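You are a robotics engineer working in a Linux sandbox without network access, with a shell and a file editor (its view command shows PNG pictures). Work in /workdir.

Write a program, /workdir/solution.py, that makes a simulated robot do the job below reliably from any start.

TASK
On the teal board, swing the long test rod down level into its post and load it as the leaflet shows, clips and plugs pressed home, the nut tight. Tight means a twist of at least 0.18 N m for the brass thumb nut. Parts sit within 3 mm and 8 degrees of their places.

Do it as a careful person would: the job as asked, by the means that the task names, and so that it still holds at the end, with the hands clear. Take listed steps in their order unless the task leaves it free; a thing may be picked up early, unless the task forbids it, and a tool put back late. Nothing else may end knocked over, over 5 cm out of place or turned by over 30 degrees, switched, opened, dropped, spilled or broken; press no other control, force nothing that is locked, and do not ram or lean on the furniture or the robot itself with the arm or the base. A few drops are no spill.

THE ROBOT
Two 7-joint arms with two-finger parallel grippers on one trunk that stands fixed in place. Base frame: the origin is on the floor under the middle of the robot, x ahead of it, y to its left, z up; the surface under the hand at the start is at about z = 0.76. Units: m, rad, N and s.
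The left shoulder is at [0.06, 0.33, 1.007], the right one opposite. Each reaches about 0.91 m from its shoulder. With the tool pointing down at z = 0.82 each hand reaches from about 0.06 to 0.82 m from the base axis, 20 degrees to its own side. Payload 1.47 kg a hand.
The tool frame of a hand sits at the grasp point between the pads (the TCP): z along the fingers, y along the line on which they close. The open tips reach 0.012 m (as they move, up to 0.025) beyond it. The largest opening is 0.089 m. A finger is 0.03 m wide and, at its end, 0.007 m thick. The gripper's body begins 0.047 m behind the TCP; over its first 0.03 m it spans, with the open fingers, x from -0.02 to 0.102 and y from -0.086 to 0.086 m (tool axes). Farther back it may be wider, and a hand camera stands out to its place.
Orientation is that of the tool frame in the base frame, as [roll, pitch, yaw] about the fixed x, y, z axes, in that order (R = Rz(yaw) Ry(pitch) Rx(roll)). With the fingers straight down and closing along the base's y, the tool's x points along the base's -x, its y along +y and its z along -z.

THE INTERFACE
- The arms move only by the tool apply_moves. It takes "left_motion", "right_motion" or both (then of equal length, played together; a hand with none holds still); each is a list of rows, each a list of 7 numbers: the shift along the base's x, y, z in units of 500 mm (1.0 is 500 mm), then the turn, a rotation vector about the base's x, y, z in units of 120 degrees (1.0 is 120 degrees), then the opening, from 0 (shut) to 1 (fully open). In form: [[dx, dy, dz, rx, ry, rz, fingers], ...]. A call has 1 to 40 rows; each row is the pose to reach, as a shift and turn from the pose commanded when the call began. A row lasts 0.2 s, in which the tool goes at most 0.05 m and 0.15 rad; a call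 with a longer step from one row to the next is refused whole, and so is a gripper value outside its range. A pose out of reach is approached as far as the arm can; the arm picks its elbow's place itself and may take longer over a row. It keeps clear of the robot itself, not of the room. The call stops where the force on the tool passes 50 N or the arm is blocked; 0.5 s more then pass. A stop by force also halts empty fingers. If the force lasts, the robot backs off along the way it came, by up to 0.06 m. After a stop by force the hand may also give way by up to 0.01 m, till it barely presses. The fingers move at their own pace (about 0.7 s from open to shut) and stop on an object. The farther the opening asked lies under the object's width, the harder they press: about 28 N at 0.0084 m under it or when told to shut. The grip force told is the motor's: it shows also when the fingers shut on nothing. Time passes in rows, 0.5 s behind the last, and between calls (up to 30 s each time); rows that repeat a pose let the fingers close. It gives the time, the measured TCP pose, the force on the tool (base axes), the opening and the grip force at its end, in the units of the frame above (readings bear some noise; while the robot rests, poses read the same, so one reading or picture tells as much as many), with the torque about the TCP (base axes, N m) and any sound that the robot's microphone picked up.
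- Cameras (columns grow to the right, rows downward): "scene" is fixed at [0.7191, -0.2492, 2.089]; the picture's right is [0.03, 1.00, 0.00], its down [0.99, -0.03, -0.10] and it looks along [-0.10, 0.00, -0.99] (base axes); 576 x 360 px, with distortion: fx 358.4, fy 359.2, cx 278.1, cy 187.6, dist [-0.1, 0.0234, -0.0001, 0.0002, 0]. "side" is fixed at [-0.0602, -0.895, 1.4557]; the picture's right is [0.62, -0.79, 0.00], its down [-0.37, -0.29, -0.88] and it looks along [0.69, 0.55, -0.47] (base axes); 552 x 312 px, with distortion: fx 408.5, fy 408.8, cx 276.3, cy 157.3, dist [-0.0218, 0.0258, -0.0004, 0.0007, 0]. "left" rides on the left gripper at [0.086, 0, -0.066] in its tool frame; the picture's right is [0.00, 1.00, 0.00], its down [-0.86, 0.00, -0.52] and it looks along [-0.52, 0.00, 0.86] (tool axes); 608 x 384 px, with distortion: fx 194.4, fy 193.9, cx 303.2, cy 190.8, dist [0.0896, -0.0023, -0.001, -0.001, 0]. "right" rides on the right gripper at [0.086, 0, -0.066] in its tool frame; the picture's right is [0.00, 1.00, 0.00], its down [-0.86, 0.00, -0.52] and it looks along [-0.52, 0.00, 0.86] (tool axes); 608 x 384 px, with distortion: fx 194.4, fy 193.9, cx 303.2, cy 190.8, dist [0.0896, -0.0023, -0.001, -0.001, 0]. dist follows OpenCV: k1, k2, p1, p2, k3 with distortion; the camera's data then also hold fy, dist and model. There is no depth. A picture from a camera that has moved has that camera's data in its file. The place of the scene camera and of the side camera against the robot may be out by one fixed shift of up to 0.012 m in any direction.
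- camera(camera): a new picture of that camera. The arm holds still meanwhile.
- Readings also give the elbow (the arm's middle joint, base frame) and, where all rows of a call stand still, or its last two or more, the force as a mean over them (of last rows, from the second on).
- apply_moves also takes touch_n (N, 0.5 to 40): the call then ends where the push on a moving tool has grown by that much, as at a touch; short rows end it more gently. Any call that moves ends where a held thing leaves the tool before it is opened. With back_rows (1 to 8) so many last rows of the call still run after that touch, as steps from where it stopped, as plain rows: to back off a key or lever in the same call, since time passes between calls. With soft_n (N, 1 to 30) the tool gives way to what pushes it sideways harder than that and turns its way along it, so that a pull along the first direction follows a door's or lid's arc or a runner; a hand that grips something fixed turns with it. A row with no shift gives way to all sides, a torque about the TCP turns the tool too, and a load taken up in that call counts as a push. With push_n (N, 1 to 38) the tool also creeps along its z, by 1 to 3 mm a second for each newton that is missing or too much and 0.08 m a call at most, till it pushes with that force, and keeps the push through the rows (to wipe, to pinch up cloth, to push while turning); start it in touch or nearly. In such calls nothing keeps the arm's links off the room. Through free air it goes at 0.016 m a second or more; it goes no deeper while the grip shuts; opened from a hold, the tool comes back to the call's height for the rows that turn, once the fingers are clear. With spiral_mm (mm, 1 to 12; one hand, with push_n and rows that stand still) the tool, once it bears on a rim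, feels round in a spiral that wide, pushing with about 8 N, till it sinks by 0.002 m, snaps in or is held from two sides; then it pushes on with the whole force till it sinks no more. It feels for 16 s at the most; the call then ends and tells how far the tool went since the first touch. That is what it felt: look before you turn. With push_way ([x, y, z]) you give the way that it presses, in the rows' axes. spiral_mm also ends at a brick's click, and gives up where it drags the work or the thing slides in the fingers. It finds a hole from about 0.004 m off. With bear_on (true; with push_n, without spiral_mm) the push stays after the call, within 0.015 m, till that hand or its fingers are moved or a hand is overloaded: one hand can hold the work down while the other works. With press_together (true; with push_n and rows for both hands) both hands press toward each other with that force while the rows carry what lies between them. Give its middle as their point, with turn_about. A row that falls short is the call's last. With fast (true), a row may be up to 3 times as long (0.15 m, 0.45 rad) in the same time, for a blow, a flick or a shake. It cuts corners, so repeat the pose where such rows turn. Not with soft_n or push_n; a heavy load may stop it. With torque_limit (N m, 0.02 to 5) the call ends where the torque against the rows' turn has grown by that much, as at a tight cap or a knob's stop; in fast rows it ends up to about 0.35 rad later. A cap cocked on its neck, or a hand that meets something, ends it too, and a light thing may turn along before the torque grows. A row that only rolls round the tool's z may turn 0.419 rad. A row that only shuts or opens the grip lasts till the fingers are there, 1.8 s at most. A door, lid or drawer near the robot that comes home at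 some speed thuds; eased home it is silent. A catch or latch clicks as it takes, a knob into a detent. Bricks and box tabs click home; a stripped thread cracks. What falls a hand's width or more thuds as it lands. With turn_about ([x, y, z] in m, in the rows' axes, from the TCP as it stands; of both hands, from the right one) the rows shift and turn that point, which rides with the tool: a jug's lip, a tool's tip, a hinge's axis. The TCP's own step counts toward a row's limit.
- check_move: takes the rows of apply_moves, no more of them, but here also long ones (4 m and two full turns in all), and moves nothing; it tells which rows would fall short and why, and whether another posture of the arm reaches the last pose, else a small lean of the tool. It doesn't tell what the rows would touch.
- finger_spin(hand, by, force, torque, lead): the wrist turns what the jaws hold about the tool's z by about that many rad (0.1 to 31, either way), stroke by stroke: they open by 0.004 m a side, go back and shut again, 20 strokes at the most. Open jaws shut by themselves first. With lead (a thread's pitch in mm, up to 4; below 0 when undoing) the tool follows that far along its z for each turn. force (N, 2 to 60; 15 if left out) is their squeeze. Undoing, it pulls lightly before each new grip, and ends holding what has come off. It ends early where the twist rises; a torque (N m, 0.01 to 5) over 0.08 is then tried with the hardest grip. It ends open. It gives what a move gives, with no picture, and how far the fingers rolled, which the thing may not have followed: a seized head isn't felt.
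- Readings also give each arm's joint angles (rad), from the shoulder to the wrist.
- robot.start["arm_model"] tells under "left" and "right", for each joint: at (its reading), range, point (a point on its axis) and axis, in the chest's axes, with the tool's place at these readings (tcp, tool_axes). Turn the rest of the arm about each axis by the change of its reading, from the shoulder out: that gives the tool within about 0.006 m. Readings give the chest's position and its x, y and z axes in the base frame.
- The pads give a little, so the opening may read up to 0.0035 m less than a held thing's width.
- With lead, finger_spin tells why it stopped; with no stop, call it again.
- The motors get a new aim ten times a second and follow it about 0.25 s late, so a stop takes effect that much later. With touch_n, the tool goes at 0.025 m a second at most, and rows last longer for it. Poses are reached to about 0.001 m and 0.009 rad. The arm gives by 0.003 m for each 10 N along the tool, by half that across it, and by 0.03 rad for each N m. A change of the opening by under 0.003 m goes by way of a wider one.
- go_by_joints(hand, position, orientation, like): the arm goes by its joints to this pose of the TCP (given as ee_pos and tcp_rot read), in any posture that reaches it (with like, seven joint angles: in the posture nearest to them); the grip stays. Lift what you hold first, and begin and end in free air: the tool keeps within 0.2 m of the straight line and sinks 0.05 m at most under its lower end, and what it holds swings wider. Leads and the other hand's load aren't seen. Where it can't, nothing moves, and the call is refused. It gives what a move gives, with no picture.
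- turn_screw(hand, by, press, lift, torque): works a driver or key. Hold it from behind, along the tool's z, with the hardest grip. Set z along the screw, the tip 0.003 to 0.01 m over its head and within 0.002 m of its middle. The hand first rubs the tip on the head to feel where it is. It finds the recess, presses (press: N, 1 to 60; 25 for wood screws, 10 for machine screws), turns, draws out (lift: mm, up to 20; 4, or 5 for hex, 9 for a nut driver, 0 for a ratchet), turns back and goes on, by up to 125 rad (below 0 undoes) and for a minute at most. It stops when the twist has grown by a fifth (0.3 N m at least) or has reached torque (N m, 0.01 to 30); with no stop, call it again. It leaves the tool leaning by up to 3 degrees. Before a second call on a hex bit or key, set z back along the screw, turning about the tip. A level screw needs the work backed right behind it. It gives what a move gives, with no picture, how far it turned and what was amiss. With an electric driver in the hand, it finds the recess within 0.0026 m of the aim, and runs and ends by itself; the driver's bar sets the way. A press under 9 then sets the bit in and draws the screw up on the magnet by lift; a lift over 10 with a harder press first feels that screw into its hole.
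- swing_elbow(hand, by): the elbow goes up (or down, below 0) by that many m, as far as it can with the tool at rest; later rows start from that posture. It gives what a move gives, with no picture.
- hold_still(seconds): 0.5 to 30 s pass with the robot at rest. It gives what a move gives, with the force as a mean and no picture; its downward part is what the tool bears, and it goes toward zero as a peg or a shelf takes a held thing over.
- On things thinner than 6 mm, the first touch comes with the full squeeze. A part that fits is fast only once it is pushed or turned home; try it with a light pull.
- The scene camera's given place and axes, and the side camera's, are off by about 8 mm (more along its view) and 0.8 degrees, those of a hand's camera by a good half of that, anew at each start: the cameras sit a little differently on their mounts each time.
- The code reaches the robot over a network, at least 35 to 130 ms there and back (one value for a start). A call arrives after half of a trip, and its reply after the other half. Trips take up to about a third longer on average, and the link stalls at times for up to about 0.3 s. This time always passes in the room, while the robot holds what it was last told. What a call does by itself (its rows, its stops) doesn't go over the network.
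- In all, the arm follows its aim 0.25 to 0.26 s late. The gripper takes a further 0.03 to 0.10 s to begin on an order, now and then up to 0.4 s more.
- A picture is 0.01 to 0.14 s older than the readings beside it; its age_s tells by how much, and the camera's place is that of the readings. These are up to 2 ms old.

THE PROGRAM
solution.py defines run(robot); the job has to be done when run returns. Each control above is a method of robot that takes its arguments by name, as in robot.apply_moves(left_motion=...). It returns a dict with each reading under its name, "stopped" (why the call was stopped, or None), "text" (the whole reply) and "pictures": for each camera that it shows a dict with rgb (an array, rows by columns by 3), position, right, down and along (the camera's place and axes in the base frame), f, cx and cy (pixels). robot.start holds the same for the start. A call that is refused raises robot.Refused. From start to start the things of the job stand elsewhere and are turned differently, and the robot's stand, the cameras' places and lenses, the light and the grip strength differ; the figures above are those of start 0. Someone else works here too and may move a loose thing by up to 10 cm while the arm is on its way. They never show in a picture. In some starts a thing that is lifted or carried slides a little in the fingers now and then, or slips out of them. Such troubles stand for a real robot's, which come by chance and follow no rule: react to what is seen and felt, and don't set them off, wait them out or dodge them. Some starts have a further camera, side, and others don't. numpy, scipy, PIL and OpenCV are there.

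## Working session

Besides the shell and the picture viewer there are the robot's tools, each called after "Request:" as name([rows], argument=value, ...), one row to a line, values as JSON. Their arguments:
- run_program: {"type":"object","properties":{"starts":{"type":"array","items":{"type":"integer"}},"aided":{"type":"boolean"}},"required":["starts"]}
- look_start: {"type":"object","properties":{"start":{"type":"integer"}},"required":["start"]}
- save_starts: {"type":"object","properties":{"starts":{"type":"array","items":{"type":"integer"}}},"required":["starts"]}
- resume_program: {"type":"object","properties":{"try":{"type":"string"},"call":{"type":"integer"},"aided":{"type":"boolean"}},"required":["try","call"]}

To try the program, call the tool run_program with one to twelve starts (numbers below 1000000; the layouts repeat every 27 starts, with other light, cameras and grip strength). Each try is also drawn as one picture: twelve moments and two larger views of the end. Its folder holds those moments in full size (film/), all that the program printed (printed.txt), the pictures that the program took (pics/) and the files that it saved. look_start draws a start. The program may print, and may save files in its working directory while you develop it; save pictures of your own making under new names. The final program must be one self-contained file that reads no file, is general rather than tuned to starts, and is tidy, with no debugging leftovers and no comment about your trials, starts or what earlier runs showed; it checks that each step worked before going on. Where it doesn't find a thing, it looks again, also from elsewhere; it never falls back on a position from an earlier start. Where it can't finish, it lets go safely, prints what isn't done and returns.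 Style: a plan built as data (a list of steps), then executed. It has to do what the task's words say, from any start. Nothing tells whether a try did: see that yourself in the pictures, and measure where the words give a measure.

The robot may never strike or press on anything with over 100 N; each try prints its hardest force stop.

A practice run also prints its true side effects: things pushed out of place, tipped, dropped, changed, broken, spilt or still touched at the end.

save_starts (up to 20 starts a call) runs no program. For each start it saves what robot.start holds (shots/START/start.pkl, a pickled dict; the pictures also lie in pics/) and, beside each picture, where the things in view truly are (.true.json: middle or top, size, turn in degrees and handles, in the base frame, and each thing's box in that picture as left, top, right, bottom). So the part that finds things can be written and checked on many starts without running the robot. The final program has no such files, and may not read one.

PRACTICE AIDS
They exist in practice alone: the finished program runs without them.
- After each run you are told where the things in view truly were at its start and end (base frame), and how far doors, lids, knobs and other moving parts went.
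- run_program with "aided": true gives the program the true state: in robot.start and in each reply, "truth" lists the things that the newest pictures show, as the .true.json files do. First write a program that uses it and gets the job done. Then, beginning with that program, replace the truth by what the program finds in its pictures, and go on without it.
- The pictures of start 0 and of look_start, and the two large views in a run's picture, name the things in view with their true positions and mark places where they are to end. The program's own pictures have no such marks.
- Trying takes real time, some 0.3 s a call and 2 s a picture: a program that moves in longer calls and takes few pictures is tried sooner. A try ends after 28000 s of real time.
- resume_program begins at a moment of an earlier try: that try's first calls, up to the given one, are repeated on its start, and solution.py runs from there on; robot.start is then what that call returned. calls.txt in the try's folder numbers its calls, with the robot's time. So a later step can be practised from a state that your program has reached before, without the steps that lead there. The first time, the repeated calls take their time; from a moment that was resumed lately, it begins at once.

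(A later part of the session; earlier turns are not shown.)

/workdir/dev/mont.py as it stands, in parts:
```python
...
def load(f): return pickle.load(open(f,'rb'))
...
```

```bash
cd /workdir && cat dev/s3_vis.py dev/s4_models.py
```

```text
# ---------------------------------------------------------------- models and pictures

def tube(diameter, along, axis=2, at=(0, 0, 0)):
    """A cylinder along one axis (sizes in mm), as a matrix that maps the unit cylinder onto it."""
    R = np.roll(np.eye(3), 2 - axis, axis=1)
    centre = np.array(at, float) + R[:, 2] * np.mean(along)
    return pose(centre * MM, R * [diameter, diameter, abs(along[1] - along[0])] * MM / 2)


def hidden(points, eye, boxes=(), tubes=()):
    """Which points have a solid between themselves and the eye."""
    blocked = np.zeros(len(points), bool)
    for solids, is_round in ((boxes, False), (tubes, True)):
        if len(solids) == 0 or len(points) == 0:
            continue
        into = np.linalg.inv(solids)
        start = points @ into[:, :3, :3].swapaxes(1, 2) + into[:, None, :3, 3]
        way = (eye - points) @ into[:, :3, :3].swapaxes(1, 2)
        way = np.where(np.abs(way) < 1e-9, 1e-9, way)
        middle, half = -start / way, 1 / np.abs(way)
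        if is_round:
            a = (way[..., :2] ** 2).sum(-1)
            mid = -(start[..., :2] * way[..., :2]).sum(-1) / a
            square = mid ** 2 - ((start[..., :2] ** 2).sum(-1) - 1) / a
            middle[..., :2] = mid[..., None]
            half[..., :2] = np.where(square > 0, np.sqrt(np.abs(square)), -1)[..., None]
        enter, leave = (middle - half).max(-1), (middle + half).min(-1)
        blocked |= (np.maximum(enter, 0) < np.minimum(leave, 1)).any(0)
    return blocked


class Shape:
    """A thing made of boxes and cylinders, with the edges that a camera can see on it."""

    def __init__(self, boxes=(), tubes=(), loops=(), rounding=0.0, spacing=1.5):
        self.boxes, self.tubes = np.reshape(boxes, (-1, 4, 4)), np.reshape(tubes, (-1, 4, 4))
        self.rounding, self.spacing = rounding * MM, spacing * MM
        edges = [edge for B in self.boxes for edge in self.box_edges(B)]
        edges += [self.ring(C, end, False) for C in self.tubes for end in (-1, 1)]
        edges += [edge for kind, M in loops for edge in (
            [self.ring(M, 1, True)] if kind == "ring" else self.face_edges(M))]
        self.points, self.tangents, self.face_a, self.face_b, self.radii = map(np.concatenate, zip(*edges))
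        self.cores = [self.shrunk(S, by) for S, by in ((self.boxes, 0.3 * self.rounding + 5e-5), (self.tubes, 5e-5))]
        outer = self.points + unit(self.face_a + self.face_b) * self.radii[:, None]
        self.hull = outer[::2]

    @staticmethod
    def shrunk(solids, by):
        out = solids.copy()
        out[:, :3, :3] *= 1 - by / np.linalg.norm(solids[:, :3, :3], axis=1, keepdims=True)
        return out

    def run(self, middle, half, a, b, radius):
        count = max(1, int(2 * np.linalg.norm(half) / self.spacing))
        points = middle + ((np.arange(count) + 0.5) / count * 2 - 1)[:, None] * half
        return (points, *(np.tile(v, (count, 1)) for v in (unit(half), a, b)), np.full(count, radius))

    def box_edges(self, B):
        axes, r = unit(B[:3, :3].T), self.rounding
        halves = B[:3, :3].T - r * axes
        return [self.run(B[:3, 3] + s * halves[i - 1] + t * halves[i - 2], halves[i], s * axes[i - 1], t * axes[i - 2], r)
                for i in range(3) for s in (-1, 1) for t in (-1, 1)]

    def face_edges(self, B):
        up = unit(B[:3, 2])
        return [self.run(B[:3, 3] + B[:3, 2] + s * B[:3, 1 - i], B[:3, i], up, up, 0.0) for i in range(2) for s in (-1, 1)]

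    def ring(self, C, end, flat):
        count = int(2 * np.pi * np.linalg.norm(C[:3, 0]) / self.spacing)
        angles = np.arange(count) * 2 * np.pi / count
        out = np.outer(np.cos(angles), C[:3, 0]) + np.outer(np.sin(angles), C[:3, 1])
        up = np.tile(unit(C[:3, 2]) * end, (count, 1))
        return C[:3, 3] + end * C[:3, 2] + out, np.cross(up, unit(out)), up, up if flat else unit(out), np.zeros(count)

    def outline(self, eye):
        """Visible edge points, their tangents and outward normals, and which of them lie on the silhouette."""
        view = unit(eye - self.points)
        a, b = (view * self.face_a).sum(1), (view * self.face_b).sum(1)
        out = unit(np.cross(self.tangents, view) + 1e-9)
        bisector = unit(self.face_a + self.face_b)
        out *= np.where((out * bisector).sum(1) < 0, -1, 1)[:, None]
        rim = np.minimum(a, b) < 0.05
        points = self.points + np.where(rim[:, None], out, bisector) * self.radii[:, None]
        keep = np.maximum(a, b) > 0.05
        found = [(points[keep], self.tangents[keep], out[keep], rim[keep], np.where(rim[:, None], out, bisector)[keep])]
        for C in self.tubes:
            x, y, _ = apply(np.linalg.inv(C), eye)
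            for s in (-1, 1) if np.hypot(x, y) > 1.2 else ():
                angle = np.arctan2(y, x) + s * np.arccos(1 / np.hypot(x, y))
                side = C[:3, 0] * np.cos(angle) + C[:3, 1] * np.sin(angle)
                points, tangents, out, _, _ = self.run(C[:3, 3] + side, C[:3, 2], unit(side), side, 0.0)
                found.append((points, tangents, out, np.ones(len(points), bool), out))
        points, tangents, out, rim, lift = map(np.concatenate, zip(*found))
        seen = ~hidden(points + lift * 0.25 * MM, eye, *self.cores)
        points, tangents, out, rim = points[seen], tangents[seen], out[seen], rim[seen]
        beyond = points + out * 0.7 * MM
        rim &= ~hidden(beyond, 2 * beyond - eye, *self.cores)
        return points, tangents, out, rim


class Picture:
    """A camera picture; `carrier @ mount()` is the camera's pose (x right, y down, z along the view)."""

    def __init__(self, data, carrier=None, mount=None, blockers=()):
        self.rgb = np.asarray(data["rgb"])[..., :3].astype(np.float32)
        given = pose(data["position"], axes_from(data["along"], np.array(data["down"])))
        self.carrier = given if carrier is None else carrier
        self.mount = mount or (lambda: np.eye(4))
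        self.focal = np.array([data["f"], data.get("fy", data["f"])])
        self.centre = np.array([data["cx"], data["cy"]])
        self.lens = np.array(data.get("dist", np.zeros(5)), float)
        self.blockers = np.reshape(blockers, (-1, 4, 4))
        self.tones = cv2.GaussianBlur(np.sqrt(self.rgb + 6) * 16, (0, 0), 0.6)
        self.layers = {}

    @property
    def camera(self):
        return self.carrier @ self.mount()

    @property
    def eye(self):
        return self.camera[:3, 3]

    def pixels(self, local):
        """Pixel positions of points given in the camera's frame."""
        x, y = np.moveaxis(np.clip(local[..., :2] / np.maximum(local[..., 2:], 1e-3), -2.5, 2.5), -1, 0)
        k1, k2, p1, p2, k3 = self.lens
        r = x * x + y * y
        radial = 1 + r * (k1 + r * (k2 + r * k3))
        bent = [x * radial + 2 * p1 * x * y + p2 * (r + 2 * x * x), y * radial + p1 * (r + 2 * y * y) + 2 * p2 * x * y]
        return np.stack(bent, -1) * self.focal + self.centre

    def project(self, points):
        return self.pixels(apply(inverse(self.camera), points))

    def rays(self, pixels):
        K = np.array([[self.focal[0], 0, self.centre[0]], [0, self.focal[1], self.centre[1]], [0, 0, 1]])
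        stop = (cv2.TERM_CRITERIA_COUNT, 20, 0)
        flat = cv2.undistortPointsIter(np.reshape(pixels, (-1, 1, 2)).astype(float), K, self.lens, None, None, stop)[:, 0]
        return unit(np.c_[flat, np.ones(len(flat))]) @ self.camera[:3, :3].T

    def inside(self, pixels, border=3):
        return ((pixels > border) & (pixels < np.array(self.rgb.shape[1::-1]) - 1 - border)).all(-1)

    def sees(self, points):
        return self.inside(self.project(points)) & ~hidden(points, self.eye, self.blockers)


def sample(image, pixels):
    """Values of an image at an array of pixel positions."""
    flat = np.reshape(pixels, (-1, 2)).astype(np.float32)
    padded = np.resize(flat, (len(flat) // 1000 + 1, 1000, 2))
    values = cv2.remap(image, padded, None, cv2.INTER_LINEAR, borderMode=cv2.BORDER_REPLICATE)
    return values.reshape(-1, *image.shape[2:])[:len(flat)].reshape(np.shape(pixels)[:-1] + image.shape[2:])


def contour(picture, shape, T, blocked=True):
    """The shape's edges as the picture should show them: model points, pixels, pixel normals, silhouette flags."""
    local = inverse(picture.camera) @ T
    points, tangents, out, rim = shape.outline(inverse(local)[:3, 3])
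    at = picture.pixels(apply(local, points))
    along = picture.pixels(apply(local, points + tangents * MM)) - at
    normals = unit(along[:, ::-1] * [1, -1] + 1e-9)
    outward = ((picture.pixels(apply(local, points + out * MM)) - at) * normals).sum(1)
    normals *= np.where(outward < 0, -1, 1)[:, None]
    keep = picture.inside(at) & (np.linalg.norm(along, axis=1) > 0.3 * np.abs(outward))
    if blocked:
        keep &= ~hidden(apply(T, points), picture.eye, picture.blockers)
    return points[keep], at[keep], normals[keep], rim[keep]


def find_edges(image, at, normals, reach):
    """Along each normal, the offset (pixels) and strength of the likeliest edge within reach."""
    step = max(0.5, reach / 12)
    offsets = np.arange(-np.ceil(reach / step) - 2, np.ceil(reach / step) + 3) * step
    grid = at[:, None] + offsets[None, :, None] * normals[:, None]
    across = normals[:, None, ::-1] * [1, -1]
    values = sum(sample(image, grid + s * across) for s in (-1, 0, 1)).reshape(len(at), len(offsets), -1) / 3
    slope = np.linalg.norm(values[:, 2:] - values[:, :-2], axis=2) / (2 * step)
    before, here, after = slope[:, :-2], slope[:, 1:-1], slope[:, 2:]
    peaks = np.where((here >= before) & (here > after), here, 0)
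    best = np.argmax(np.sqrt(peaks) * np.exp(-(offsets[2:-2] / reach) ** 2), 1)
    rows = np.arange(len(at))
    a, b, c = before[rows, best], here[rows, best], after[rows, best]
    return offsets[2:-2][best] + step * np.clip(0.5 * (a - c) / (a - 2 * b + c - 1e-6), -1, 1), peaks[rows, best]


def align(views, place, spread, reaches, layer=None):
    """Fit parameters so that model edges fall on picture edges.

    views: (picture, shape) pairs. place(x, i): pose of view i's shape in its camera's frame.
    spread: prior standard deviations of x about zero. layer: a colour mask to follow instead of the tones.
    """
    x, spread = np.zeros(len(spread)), np.asarray(spread, float)
    for reach in reaches:
        rows, misses, weights = [], [], []
        for i, (picture, shape) in enumerate(views):
            local = place(x, i)
            points, at, normals, rim = contour(picture, shape, picture.camera @ local, not getattr(shape, "own", False))
            if layer:
                points, at, normals, rim = points[rim], at[rim], normals[rim], rim[rim]
            if len(points) < 4:
                continue
            miss, strength = find_edges(layer(picture) * 100 if layer else picture.tones, at, normals, reach)
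            moved = picture.pixels(np.array([apply(place(x + d, i), points) for d in np.eye(len(x)) * 1e-5]))
            rows.append(((moved - at) * normals).sum(2).T / 1e-5)
            misses.append(miss)
            weights.append(np.clip(strength / 8, 0, 1) ** 2 * np.where(rim, 1, 0.5))
        if not rows:
            break
        J, miss, weight = np.vstack(rows), np.concatenate(misses), np.concatenate(weights)
        change = np.zeros(len(x))
        for scale in (1.0, 0.5, 0.3, 0.2):
            w = weight / (1 + ((miss - J @ change) / max(0.35, reach * scale)) ** 2) / max(1.0, reach / 2) ** 2
            change = np.linalg.solve(J.T * w @ J + np.diag(spread ** -2.0), J.T @ (w * miss) - x / spread ** 2)
        x = x + change
    return x


# ---------------------------------------------------------------- the kit (mm; board frame: origin under the board's middle, on the floor)

def about(size, middle=0.0):
    return middle - size / 2, middle + size / 2


def block(size, at, heights):
    return box(about(size[0], at[0]), about(size[1], at[1]), heights)


SIGNS = list(itertools.product((-1, 1), repeat=2))
SLAB = block((280, 660), (0, 0), (760, 772))
PLATE = block((150, 390), (35, 0), (772, 778))
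POST_SOCKET = block((24.5, 30.2), (20, 75), (778, 792))
PLUG_SOCKET = block((20.3, 34.3), (-20, -165), (778, 792))
POST_HOLDER = block((18, 24), (30, -260), (772, 788))
HOLDERS = [block((12.8, 28.1), (-60, -270), (772, 785.7)), block((4.4, 20), (-90, -180), (772, 786.2)),
           block((4.5, 28), (50, 260), (772, 790)), POST_HOLDER]
CORNERS = [box((35 + a * x0, 35 + a * 83.7), (b * y0, b * y1), (772, 777))
           for a, b in SIGNS for x0, y0, y1 in ((76, 177.5, 196.3), (57.7, 196.3, 203.6))]
PEGS = [tube(6.6, (772, 775.7), at=(x, y, 0)) for x, y in ((-90, -100), (-90, 100), (-90, 180), (-45, 270))]
BOARD = Shape([SLAB, PLATE, POST_SOCKET, PLUG_SOCKET] + HOLDERS + CORNERS, PEGS, spacing=4,
              loops=[("face", block((4.4, 19.2), (-20, -165), (778, 792)))])

PIVOT = pose([0.020, -0.135, 0.857])
MOTOR = [box((27, 66), (-172, -93), (778, 912)), box((34, 108), (-192, -98), (815, 925)),
         box((8, 30), (-145, -125), (847, 867)), box((-12, 75), (-192, -160), (778, 786)),
         box((42, 108), (-75, 105), (-32, 32), pose([0, -0.128, 0.905]) @ turn(X, 38))]
ROD_BOXES = [box((-2, 2), (-12, 304), (-8, 8))] + [box((-6.5, 6.5), about(3, s), (2.5, 5.5)) for s in (126, 152, 262, 296)]
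LEAFLET = pose([0.168, 0.290, 0.760]) @ turn(Y, 24)
ROOM = [box((-175, 700), (-1200, 560), (660, 760)),
        box((150, 600), (-620, -50), (835, 858)), box((165, 600), (-620, -50), (760, 835)),
        box((175, 212), (-270, -190), (858, 888)), box((185, 400), (-200, 10), (858, 900)),
        box((240, 400), (-160, 10), (858, 972)),
        box((0, 120), (-225, 225), (0, 295), LEAFLET), box((200, 900), (520, 1200), (660, 1000))]
```

```bash
cd /workdir && cat dev/ex3.py dev/plan3.txt dev/fake.py dev/tools.py dev/mont.py dev/cal5.py
```

```text
import pickle, time
def room(B):
    rod = pose([0.02, -0.135, 0.857]) @ turn(X, 55)
    leaflet = pose([0.287, 0.301, 0.76]) @ turn(Z, -4) @ pose([-0.0965, 0, 0]) @ turn(Y, 25)
    bs = [box((-170, 700), (-1200, 560), (700, 760)), box((-140, 140), (-330, 330), (760, 772)), box((-40, 110), (-195, 195), (772, 780)),
          box((10, 115), (-195, -85), (772, 935)), box((35, 110), (-120, 0), (880, 995)), box((-5, 5), (-15, 305), (-10, 10), rod),
          box((150, 600), (-620, -50), (760, 858)), box((175, 212), (-270, -190), (858, 888)), box((230, 400), (-160, 10), (858, 970)),
          box((0, 40), (-215, 215), (0, 295), leaflet), box((15, 45), (-275, -245), (772, 856)), box((-40, -5), (-190, -145), (772, 798)),
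          box((5, 35), (52, 88), (772, 795)), box((-140, 140), (-330, 330), (760, 784)), box((200, 900), (520, 1200), (700, 1000))]
    return B @ np.array(bs)

def run(robot):
    T = {t['name']: np.array(t['centre']) for t in robot.start['truth']}
    B = T['torque stand'] * [1, 1, 0] - [0.035, 0, 0]
    fixed = room(pose(B))
    extra = np.array([box((-25, 25), (-25, 25), (-20, 12 if 'saddle' not in n else 35), pose(T[n])) for n in T if n.split()[-1] in ('saddle', 'level') ])
    arms = {}
    def obstacles(arm):
        o = [a for a in arms.values() if a is not arm][0]
        return np.concatenate([fixed, extra, o.tool @ hand_boxes(0.089), o.chain.link_boxes(o.read('joint angles'))])
    L = arms['left'] = Arm(robot, 'left', obstacles); R = arms['right'] = Arm(robot, 'right', obstacles)
    def snap(A, name):
        r = robot.camera(camera=A.side); pic = r['pictures'][A.side]
        for t in r.get('truth') or []: T.setdefault(t['name'], np.zeros(3))[:] = t['centre']
        pickle.dump({'pic': pic, 'tool': A.tool, 'side': A.side, 'open': A.opening, 'B': B, 'truth': r.get('truth'), 'tools': {s: a.tool for s, a in arms.items()}, 'opens': {s: a.opening for s, a in arms.items()}}, open(name + '.pkl', 'wb'))
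    def view(A, name, tgt, dist, yaw, elev, off=15):
        best = None
        for dd, dy, de in sorted(itertools.product([0, 0.01, 0.02, 0.04, 0.07], [0, 15, -15, 30, -30], [0, 10, -10, 20, -20]), key=lambda t: t[0] * 800 + abs(t[1]) * .7 + abs(t[2])):
            G = attitude(yaw + dy, elev + de - 59 - off)
            C = G @ CAMERA_MOUNT
            G = shifted(G, tgt - apply(C, np.array([0, -np.sin(np.radians(off)), np.cos(np.radians(off))]) * (dist + dd)))
            if A.clearance(G) < 0.008: continue
            q = A.chain.posture(G)
            if q is None or A.clearance(G, q) < 0.008: continue
            try:
                t = time.time(); A.travel(G, 4)
            except Trouble as e:
                print(name, e); continue
            print(name, dd, dy, de, np.round(offset(A.tool, G) * 1000, 1), np.round(A.read('joint angles') - q, 1), round(time.time() - t, 1))
            snap(A, name); return
        print(name, 'no view')
    L.travel(L.home); R.travel(R.home)
    exec(PLAN, dict(globals(), **locals()))
PLAN = '''
for k, (y, yaw, el) in enumerate([(-0.2, -30, 65), (-0.2, -120, 80), (-0.2, -210, 80), (-0.1, -290, 70)]):
    view(R, f'Rov{k}', B + [-0.04, y, 0.772], 0.28, yaw, el)
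view(R, 'sock0', B + [-0.02, -0.17, 0.79], 0.09, -20, 70)
view(R, 'sock1', B + [-0.02, -0.17, 0.79], 0.12, -280, 50)
view(R, 'post0', T['forked rest post'] + [0, 0, 0.01], 0.13, -10, 35)
view(R, 'post1', T['forked rest post'] + [0, 0, 0.02], 0.12, -270, 45)
view(R, 'post2', T['forked rest post'] + [0, 0, 0.03], 0.10, -30, 80)
view(R, 'motor0', B + [0.04, -0.1, 0.88], 0.22, -10, 25)
view(R, 'motor1', B + [0.06, -0.12, 0.88], 0.25, -270, 45)
for k, (yaw, el) in enumerate([(-20, 80), (-100, 40), (-280, 40)]):
    view(R, f'nut{k}', T['brass thumb nut'], 0.08, yaw, el)
for k, (yaw, el) in enumerate([(-4, 22), (-94, 22), (-20, 80), (-274, 25)]):
    view(R, f'level{k}', T['clip-on bubble level'], 0.08, yaw, el)
for k, (yaw, el) in enumerate([(-26, 25), (-116, 25), (-296, 25), (-40, 80)]):
    view(R, f'plug{k}', T['power link plug'], 0.08, yaw, el)
for k, (yaw, el) in enumerate([(-20, 80), (-100, 40), (-280, 40)]):
    view(R, f'small{k}', T['small test weight'], 0.08, yaw, el)
R.travel(R.home)
for k, (y, yaw, el) in enumerate([(0.2, 30, 65), (0.2, 120, 80), (0.2, 210, 80), (0.2, 290, 70)]):
    view(L, f'Lov{k}', B + [-0.04, y, 0.772], 0.28, yaw, el)
for k, (yaw, el) in enumerate([(0, 25), (88, 25), (178, 30), (268, 25), (20, 80)]):
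    view(L, f'saddle{k}', T['weight saddle'], 0.09, yaw, el)
for n in ['large', 'medium']:
    for k, (yaw, el) in enumerate([(20, 85), (60, 35)]):
        view(L, f'{n}{k}', T[n + ' test weight'], 0.08, yaw, el)
view(L, 'psock0', B + [0.02, 0.07, 0.785], 0.09, -10, 60)
view(L, 'psock1', B + [0.02, 0.07, 0.785], 0.12, 270, 60)
view(L, 'rod0', B + [0.02, -0.0, 1.05], 0.15, 0, 20)
view(L, 'rod1', B + [0.02, -0.06, 0.96], 0.15, 0, 20)
L.travel(L.home)
R.travel(pose([0.26, -0.12, 1.0]) @ attitude(-90))
view(L, 'hand0', apply(R.tool, [0, 0, -0.08]), 0.25, 270, 20)
R.travel(pose([0.26, -0.12, 1.0]) @ attitude(-180)); snap(L, 'hand1')
R.fingers(0.025); snap(L, 'hand2'); snap(R, 'self0')
R.travel(pose([0.26, -0.12, 1.0]) @ attitude(-270)); snap(L, 'hand3')
'''
"""Kinematic stand-in for the robot, for dry runs of plans."""
import pickle, json, glob, numpy as np, sys
class Fake:
    class Refused(Exception): pass
    def __init__(s, S, n):
        s.S = S; s.start = pickle.load(open(f'/workdir/shots/{n}/start.pkl', 'rb'))
        T = {}
        for f in glob.glob(f'/workdir/shots/{n}/pics/*.true.json'):
            for t in json.load(open(f))['things']: T[t['name']] = t
        s.start['truth'] = list(T.values()); s.state = dict(s.start); s.n = 0
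        s.ch = {k: S.Chain(s.start, k) for k in ('left', 'right')}
    def apply_moves(s, left_motion=None, right_motion=None, **kw):
        S = s.S; s.state = dict(s.state); s.n += 1
        for side, rows in (('left', left_motion), ('right', right_motion)):
            if not rows: continue
            assert len(rows) <= 40
            T0 = S.pose(s.state[side + '_ee_pos'], S.Rotation.from_euler('xyz', s.state[side + '_tcp_rot']).as_matrix())
            q = np.array(s.state[side + '_joint angles']); P = T0
            for r in rows:
                T = S.nudged(T0, np.array(r[:6]) * np.repeat([.5, np.radians(120)], 3))
                d, a = S.apart(P, T); assert d <= .05 and a <= 8.6, (d, a)
                q2 = s.ch[side].solve(T, q)
                if q2 is None: print('   fake: short', np.round(q, 2)); break
                q = q2; P = T
            s.state[side + '_ee_pos'] = P[:3, 3]; s.state[side + '_tcp_rot'] = S.Rotation.from_matrix(P[:3, :3]).as_euler('xyz')
            s.state[side + '_joint angles'] = q; s.state[side + '_opening'] = rows[-1][6] * .089
        return s.state
    def camera(s, camera): return s.start
import sys, pickle, numpy as np, cv2, types, glob, os
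sys.path.insert(0, '/workdir/dev')
from mont import load, bgr, grid, label
for f in ['s1_geo', 's2_arm', 's3_vis', 's4_models']:
    if os.path.exists(f'/workdir/dev/{f}.py'): exec(open(f'/workdir/dev/{f}.py').read())
def draw(pic, items, centre=None, size=None, zoom=2, gamma=.75, flip=True):
    h, w = pic.rgb.shape[:2]
    if centre is None: c = np.array([(w - 1) / 2, (h - 1) / 2]); size = (w, h)
    else: c = pic.project(np.array(centre))
    s = -1 if flip else 1
    W, H = int(size[0] * zoom), int(size[1] * zoom)
    M = np.array([[s * zoom, 0, (W - 1) / 2 - s * zoom * c[0]], [0, s * zoom, (H - 1) / 2 - s * zoom * c[1]]])
    im = cv2.warpAffine((255 * (pic.rgb[..., ::-1] / 255) ** gamma).astype(np.uint8), M, (W, H), flags=cv2.INTER_CUBIC)
    for shape, T in items:
        _, at, _, rim = contour(pic, shape, T, not getattr(shape, 'own', False))
        for p, r in zip(at @ M[:, :2].T + M[:, 2], rim):
            cv2.circle(im, tuple(int(v) for v in np.round(p * 16)), 12, (255, 0, 255) if r else (0, 255, 255), -1, cv2.LINE_AA, 4)
    return im
def ortho(pic, origin, u, v, nu, nv, res):
    a, b = np.meshgrid(np.arange(*nu, res), np.arange(*nv, res))
    P = np.asarray(origin) + a[..., None] * MM * np.asarray(u) + b[..., None] * MM * np.asarray(v)
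    return (255 * (sample(pic.rgb, pic.project(P))[..., ::-1] / 255) ** .75).astype(np.uint8).copy()
def ruled(im, nu, nv, res, step):
    im = im.copy()
    for a in np.arange(np.ceil(nu[0] / step) * step, max(nu), step):
        x = int(round((a - nu[0]) / res)); im[::4, min(x, im.shape[1] - 1)] = (0, 0, 255); cv2.putText(im, f'{a:g}', (x + 2, 10), 0, .35, (0, 255, 255))
    for b in np.arange(np.ceil(nv[0] / step) * step, max(nv), step):
        y = int(round((b - nv[0]) / res)); im[min(y, im.shape[0] - 1), ::4] = (0, 0, 255); cv2.putText(im, f'{b:g}', (0, y - 2), 0, .35, (0, 255, 255))
    return im
import pickle, cv2, numpy as np
def load(f): return pickle.load(open(f,'rb'))
def bgr(pic): return np.ascontiguousarray(pic['rgb'][...,::-1])
def grid(ims,cols):
    h=max(i.shape[0] for i in ims); w=max(i.shape[1] for i in ims)
    ims=[cv2.copyMakeBorder(i,0,h-i.shape[0]+2,0,w-i.shape[1]+2,cv2.BORDER_CONSTANT) for i in ims]
    while len(ims)%cols: ims.append(np.zeros_like(ims[0]))
    return np.vstack([np.hstack(ims[i:i+cols]) for i in range(0,len(ims),cols)])
def proj(pic,P):
    Rc=np.array([pic['right'],pic['down'],pic['along']])
    Q=(np.atleast_2d(P)-pic['position'])@Rc.T
    return cv2.projectPoints(Q,np.zeros(3),np.zeros(3),np.array([[pic['f'],0,pic['cx']],[0,pic['fy'],pic['cy']],[0,0,1]]),pic['dist'])[0].reshape(-1,2)
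def label(im,n):
    im=np.ascontiguousarray(im); cv2.putText(im,str(n),(5,16),0,.55,(0,255,255),1); return im
# feature-based bundle adjustment of the hand camera mounts of an exploration run
from tools import *
from scipy.optimize import least_squares
def pictures(run, mounts):
    out = {}
    for f in sorted(glob.glob(f'/workdir/runs/{run}/*.pkl')):
        d = load(f); side = d['side']
        tool = Picture(d['pic']).carrier @ inverse(CAMERA_MOUNT)
        p = Picture(d['pic'], tool, lambda side=side: mounts[side], tool @ hand_boxes(d['open'])[:6]); p.d = d
        out[os.path.basename(f)[:-4]] = p
    return out
if __name__ == '__main__':
    run = sys.argv[1]
    mounts = {'left': CAMERA_MOUNT, 'right': CAMERA_MOUNT}
    P = pictures(run, mounts)
    p = next(iter(P.values())); print(np.round(inverse(p.carrier) @ Picture(p.d['pic']).carrier, 4), np.round(CAMERA_MOUNT, 4))
    B = pose(p.d['B'])
    board = Shape(loops=[('face', box((-140, 140), (-330, 330), (760, 772)))], spacing=4)
    teal = lambda p: cv2.GaussianBlur(np.clip(((p.rgb[..., 1] + p.rgb[..., 2]) / 2 - p.rgb[..., 0]) / (p.rgb.mean(2) + 10) * 3, 0, 1), (0, 0), 1)
    for side in mounts:
        ps = [p for p in P.values() if p.d['side'] == side]
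        if not ps: continue
        for k, reaches in enumerate([(10, 10, 6, 4), (3, 2, 2, 1.5, 1.5)]):
            M = mounts[side]
            for p in ps: p.keep = p.tones
            if k == 0:
                for p in ps: p.tones = teal(p) * 100
            x = align([(p, board) for p in ps], lambda x, i: inverse(ps[i].carrier @ nudged(M, x)) @ B, [.01] * 3 + [.02] * 3, reaches)
            for p in ps: p.tones = p.keep
            mounts[side] = nudged(M, x); print(side, np.round(offset(CAMERA_MOUNT, mounts[side]) * 1000, 2))
    pickle.dump(mounts, open(f'/workdir/runs/{run}/mounts.pk', 'wb'))
```

View /workdir/start0/pics/000_scene.png

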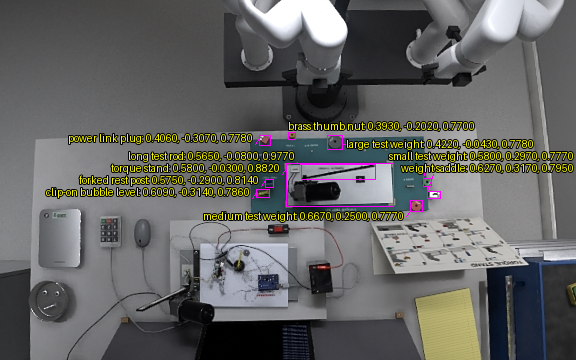

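View /workdir/start0/pics/000_side.png

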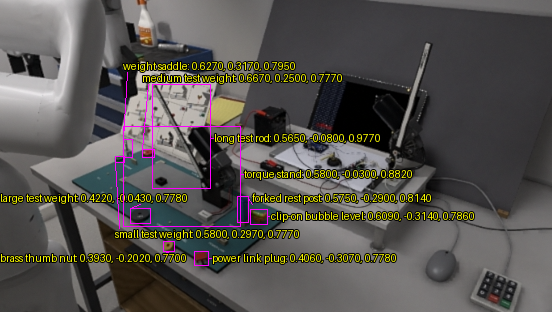

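```bash
cd /workdir && ls view runs/005_start12 runs/003_start3 shots/0 shots/0/pics; tail -30 runs/005_start12/printed.txt; python3 -c "
import pickle,numpy as np
np.set_printoptions(precision=4,suppress=True)
s=pickle.load(open('shots/0/start.pkl','rb'))
print(s.keys())
for k,v in s['arm_model']['left'].items(): print(k,np.array(v))
"; cat shots/0/pics/*scene.true.json | head -c 2500
```

```text
runs/003_start3:
all.pkl
calls.txt
film
film.png
leaf00.pkl
leaf01.pkl
leaf02.pkl
leaf03.pkl
leaf10.pkl
leaf11.pkl
leaf12.pkl
leaf13.pkl
leaf20.pkl
leaf21.pkl
leaf22.pkl
leaf23.pkl
pics
printed.txt
solution.py

runs/005_start12:
Lov0.pkl
Lov1.pkl
Lov2.pkl
Lov3.pkl
Rov0.pkl
Rov1.pkl
Rov2.pkl
Rov3.pkl
calls.txt
carriers.pk
film
film.png
large0.pkl
level0.pkl
level1.pkl
level2.pkl
level3.pkl
motor0.pkl
motor1.pkl
mounts.pk
mounts2.pk
nut0.pkl
nut1.pkl
nut2.pkl
pics
plug0.pkl
plug1.pkl
plug2.pkl
plug3.pkl
post0.pkl
post1.pkl
post2.pkl
printed.txt
saddle0.pkl
saddle1.pkl
saddle2.pkl
saddle3.pkl
saddle4.pkl
small0.pkl
small1.pkl
small2.pkl
sock0.pkl
sock1.pkl
solution.py

shots/0:
pics
start.pkl

shots/0/pics:
000_left.json
000_left.png
000_left.true.json
000_right.json
000_right.png
000_right.true.json
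000_scene.json
000_scene.png
000_scene.true.json
000_side.json
000_side.png
000_side.true.json

view:
a.png
leaf.png
s0_left.png
s0_right.png
s0_scene.png
s0_side.png
rod1 no free way for the left hand
rod1 no free way for the left hand
rod1 no free way for the left hand
rod1 no free way for the left hand
rod1 no free way for the left hand
rod1 no free way for the left hand
rod1 no free way for the left hand
rod1 no free way for the left hand
rod1 no free way for the left hand
rod1 no free way for the left hand
rod1 no free way for the left hand
rod1 no free way for the left hand
rod1 no free way for the left hand
rod1 no free way for the left hand
rod1 no free way for the left hand
rod1 no free way for the left hand
rod1 no free way for the left hand
rod1 no view
Traceback (most recent call last):
  File "solution.py", line 417, in run
    exec(PLAN, dict(globals(), **locals()))
    ~~~~^^^^^^^^^^^^^^^^^^^^^^^^^^^^^^^^^^^
  File "<string>", line 31, in <module>
  File "solution.py", line 329, in travel
    raise Trouble(f"no free way for the {self.side} hand")
<run_path>.Trouble: no free way for the left hand
dict_keys(['stopped', 'text', 'time', 'left_ee_pos', 'left_tcp_rot', 'left_wrist_force', 'left_ft_torque', 'left_opening', 'left_finger_force', 'left_joint angles', 'left_elbow', 'right_ee_pos', 'right_tcp_rot', 'right_wrist_force', 'right_ft_torque', 'right_opening', 'right_finger_force', 'right_joint angles', 'right_elbow', 'chest position', 'chest axes', 'pictures', 'arm_model'])
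at [ 1.101  -0.6058 -0.4103  1.9597 -0.2326  1.7432 -2.425 ]
range [[-3.0543  3.0543]
 [-2.0246  2.0595]
 [-3.0543  3.0543]
 [-0.0524  3.1591]
 [-3.0543  3.0543]
 [-1.6581  3.1067]
 [-3.0543  3.0543]]
point [[ 0.06    0.33    0.    ]
 [ 0.06    0.33    0.    ]
 [-0.0155  0.4788  0.2409]
 [ 0.021   0.453   0.2683]
 [ 0.2774  0.2532  0.4013]
 [ 0.2774  0.2532  0.4013]
 [ 0.3347  0.2033  0.3043]]
axis [[ 0.      0.     -1.    ]
 [ 0.8916  0.4527  0.    ]
 [ 0.2578 -0.5077 -0.822 ]
 [ 0.6692  0.7075 -0.2271]
 [-0.7426  0.6474 -0.1716]
 [ 0.6571  0.7538  0.    ]
 [ 0.      0.      1.    ]]
slides [False False False False False False False]
tcp [0.3347 0.2033 0.1545]
tool_axes [[-1.      0.0003  0.    ]
 [ 0.0003  1.      0.    ]
 [ 0.      0.     -1.    ]]
{"time_s": 0.0, "things": [{"name": "large test weight", "centre": [0.422, -0.043, 0.778], "size": [0.05, 0.05, 0.012], "yaw": -34.0, "tilt": 0, "foot_top_z": [0.772, 0.784], "box": [327, 135, 342, 149]}, {"name": "medium test weight", "centre": [0.667, 0.25, 0.777], "size": [0.039, 0.039, 0.011], "yaw": -117.0, "tilt": 0, "foot_top_z": [0.772, 0.783], "box": [410, 200, 422, 211]}, {"name": "small test weight", "centre": [0.58, 0.297, 0.777], "size": [0.029, 0.029, 0.01], "yaw": 148.0, "tilt": 0, "foot_top_z": [0.772, 0.782], "box": [423, 178, 431, 186]}, {"name": "forked rest post", "centre": [0.575, -0.29, 0.814], "size": [0.022, 0.018, 0.081], "yaw": -90.0, "tilt": 0, "foot_top_z": [0.773, 0.854], "box": [265, 179, 273, 187]}, {"name": "weight saddle", "centre": [0.627, 0.317, 0.795], "size": [0.028, 0.022, 0.069], "yaw": -97.0, "tilt": 0, "foot_top_z": [0.76, 0.829], "box": [427, 191, 440, 198]}, {"name": "brass thumb nut", "centre": [0.393, -0.202, 0.77], "size": [0.025, 0.025, 0.014], "yaw": -124.0, "tilt": 25, "foot_top_z":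 [0.756, 0.784], "box": [288, 132, 295, 139]}, {"name": "clip-on bubble level", "centre": [0.609, -0.314, 0.786], "size": [0.044, 0.016, 0.029], "yaw": -77.0, "tilt": 0, "foot_top_z": [0.772, 0.801], "box": [256, 189, 269, 197]}, {"name": "power link plug", "centre": [0.406, -0.307, 0.778], "size": [0.028, 0.013, 0.036], "yaw": 150.0, "tilt": 90, "foot_top_z": [0.772, 0.785], "box": [259, 135, 270, 145]}, {"name": "long test rod", "centre": [0.565, -0.08, 0.977], "handles": [[0.565, -0.058, 1.008]], "moves": "turns", "axis": [1.0, 0.0, 0.0], "pivot": [0.565, -0.165, 0.857], "now": 54.8, "shut_open": [0.0, 55.0], "box": [301, 164, 375, 179]}, {"name": "torque stand", "centre": [0.58, -0.03, 0.882], "size": [0.39, 0.15, 0.219], "yaw": -90.0, "tilt": 0, "foot_top_z": [0.772, 0.991], "box": [286, 163, 393, 206]}]}
```

```bash
cd /workdir && cat > dev/truths.py <<'EOF'
import json,glob,numpy as np
def truth(n):
    T={}
    for f in sorted(glob.glob(f'/workdir/shots/{n}/pics/*.true.json')):
        for t in json.load(open(f))['things']: T[t['name']]=t
    return T
if __name__=='__main__':
  for n in range(27):
    T=truth(n)
    if n+27<40: T={**truth(n+27),**T}
    B=np.array(T['torque stand']['centre'])-[.035,0,0]
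    s=f"{n:2d} B({B[0]*1000:.0f},{B[1]*1000:.0f}) "
    for k,nm in [('lev','clip-on bubble level'),('sad','weight saddle'),('L','large test weight'),('M','medium test weight'),('S','small test weight'),('nut','brass thumb nut'),('plug','power link plug')]:
        if nm in T:
            t=T[nm]; c=(np.array(t['centre'])-B*[1,1,0])*1000
            s+=f"| {k} {c[0]:.0f},{c[1]:.0f},{c[2]-760:.0f}" + (f" t{t['tilt']}" if t['tilt'] else '')+' '
        else: s+=f"| {k} ? "
    print(s)
EOF
python3 dev/truths.py
```

```text
 0 B(545,-30) | lev 64,-284,26 | sad 82,347,35 | L -123,-13,18 | M 122,280,17 | S 35,327,17 | nut -152,-172,10 t25 | plug -139,-277,18 t90 
 1 B(495,-30) | lev 115,-282,26 | sad 136,229,47 | L 39,320,18 | M -42,364,5 | S -79,-2,17 | nut -149,144,12 t56 | plug 39,-349,14 t90 
 2 B(495,20) | lev -112,-47,26 | sad 57,328,47 | L -11,294,18 | M -91,99,17 | S -103,297,17 | nut 56,-303,19 | plug 75,-223,18 t90 
 3 B(445,20) | lev -158,-233,14 | sad -126,17,47 | L 6,296,18 | M -153,224,12 t22 | S -110,313,17 | nut -111,-339,12 t52 | plug 142,-139,19 t117 
 4 B(445,-30) | lev -156,114,14 | sad -124,313,47 | L 43,378,6 | M -124,238,17 | S -83,-80,17 | nut -70,-32,19 | plug -131,-340,14 t94 
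 5 B(495,-130) | lev -69,-316,26 | sad -5,281,47 | L 109,307,18 | M -106,336,15 t30 | S -144,241,15 t51 | nut -117,-264,19 | plug 28,-336,18 
 6 B(495,-30) | lev -45,-375,8 t90 | sad 204,-5,11 t90 | L -106,222,18 | M -129,-36,17 | S 104,288,17 | nut -158,45,7 | plug -67,-105,20 t79 
 7 B(495,-80) | lev -77,-43,26 | sad -99,285,47 | L -123,144,18 | M -16,342,13 t23 | S 99,303,17 | nut 152,-53,13 t90 | plug -119,-311,18 t90 
 8 B(545,70) | lev -120,-28,26 | sad 146,392,11 t90 | L -111,33,18 | M -129,273,17 | S -10,377,5 | nut -85,-132,19 | plug 54,-313,18 t90 
 9 B(545,70) | lev 65,-322,26 | sad -104,277,47 | L 95,258,18 | M -153,-14,12 t22 | S -157,230,5 | nut -24,-286,19 | plug -98,-76,18 t90 
10 B(545,-30) | lev 116,-308,26 | sad 32,319,47 | L 102,262,18 | M -99,-71,17 | S -102,304,17 | nut -130,72,19 | plug -158,8,18 
11 B(545,-80) | lev -66,-363,8 t90 | sad -37,242,47 | L -104,4,18 | M -18,375,5 | S -155,-112,5 | nut -138,221,19 | plug 56,-354,18 
12 B(495,-30) | lev -84,124,26 | sad -122,276,47 | L -2,375,6 | M 126,282,17 | S -145,-215,14 t45 | nut -100,23,19 | plug 9,-360,18 
13 B(495,-80) | lev 23,-325,26 | sad -59,357,35 | L 119,269,18 | M -138,173,17 | S -57,246,17 | nut -149,-57,12 t52 | plug -108,-135,18 t90 
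14 B(545,20) | lev -125,38,26 | sad 129,307,47 | L -24,294,18 | M -124,287,17 | S -134,102,17 | nut -152,-309,13 t90 | plug -33,-333,18 t116 
15 B(445,-30) | lev -86,56,26 | sad -37,398,11 t90 | L -103,313,18 | M -82,212,17 | S -120,131,17 | nut -134,-133,19 | plug -112,-258,18 t90 
16 B(495,-130) | lev 179,-15,22 t90 | sad 125,276,47 | L -89,231,18 | M -150,207,13 t25 | S -145,-141,14 t48 | nut -75,-1,19 | plug 118,-289,18 t90 
17 B(545,-80) | lev -100,-260,26 | sad -45,385,11 t90 | L 26,306,18 | M 120,278,17 | S -139,22,17 | nut -160,-41,7 | plug 69,-223,18 t90 
18 B(545,20) | lev -25,-278,26 | sad -121,270,47 | L -93,140,18 | M 83,368,5 | S -147,-29,13 t37 | nut -95,64,19 | plug 71,-242,18 t90 
19 B(495,-80) | lev 44,-352,8 t90 | sad 192,69,11 t90 | L 12,285,18 | M -152,-16,13 t23 | S -150,288,12 t31 | nut -76,-294,19 | plug 137,-191,19 t78 
20 B(495,-80) | lev -129,-93,26 | sad -59,223,47 | L -117,79,18 | M 23,324,17 | S -85,-30,17 | nut 110,-267,19 | plug -105,-278,18 t90 
21 B(545,-80) | lev -21,-272,26 | sad 136,-22,47 | L -123,309,18 | M -139,87,17 | S -146,232,13 t40 | nut 67,-309,19 | plug -92,-61,18 t90 
22 B(595,-80) | lev 28,-354,14 | sad 83,231,47 | L -64,367,6 | M 89,342,13 t23 | S -110,271,17 | nut 106,-224,19 | plug -15,-294,18 t90 
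23 B(495,70) | lev 127,-271,26 | sad 123,264,47 | L -144,250,17 t26 | M 48,302,17 | S -117,154,17 | nut -130,-45,19 | plug -3,-271,18 t90 
24 B(595,-80) | lev -94,6,26 | sad -42,325,47 | L 84,341,14 t19 | M -126,244,17 | S -74,-133,17 | nut 149,17,12 t50 | plug 101,-270,18 t90 
25 B(495,-130) | lev -143,-347,8 t90 | sad 130,285,47 | L 28,376,6 | M -149,85,13 t26 | S -94,199,17 | nut 58,-347,7 | plug 63,-308,18 t90 
26 B(545,70) | lev -153,-301,14 | sad -5,238,47 | L -91,276,18 | M -113,206,17 | S -104,41,17 | nut -98,-318,19 | plug 110,-271,18 t90 
```

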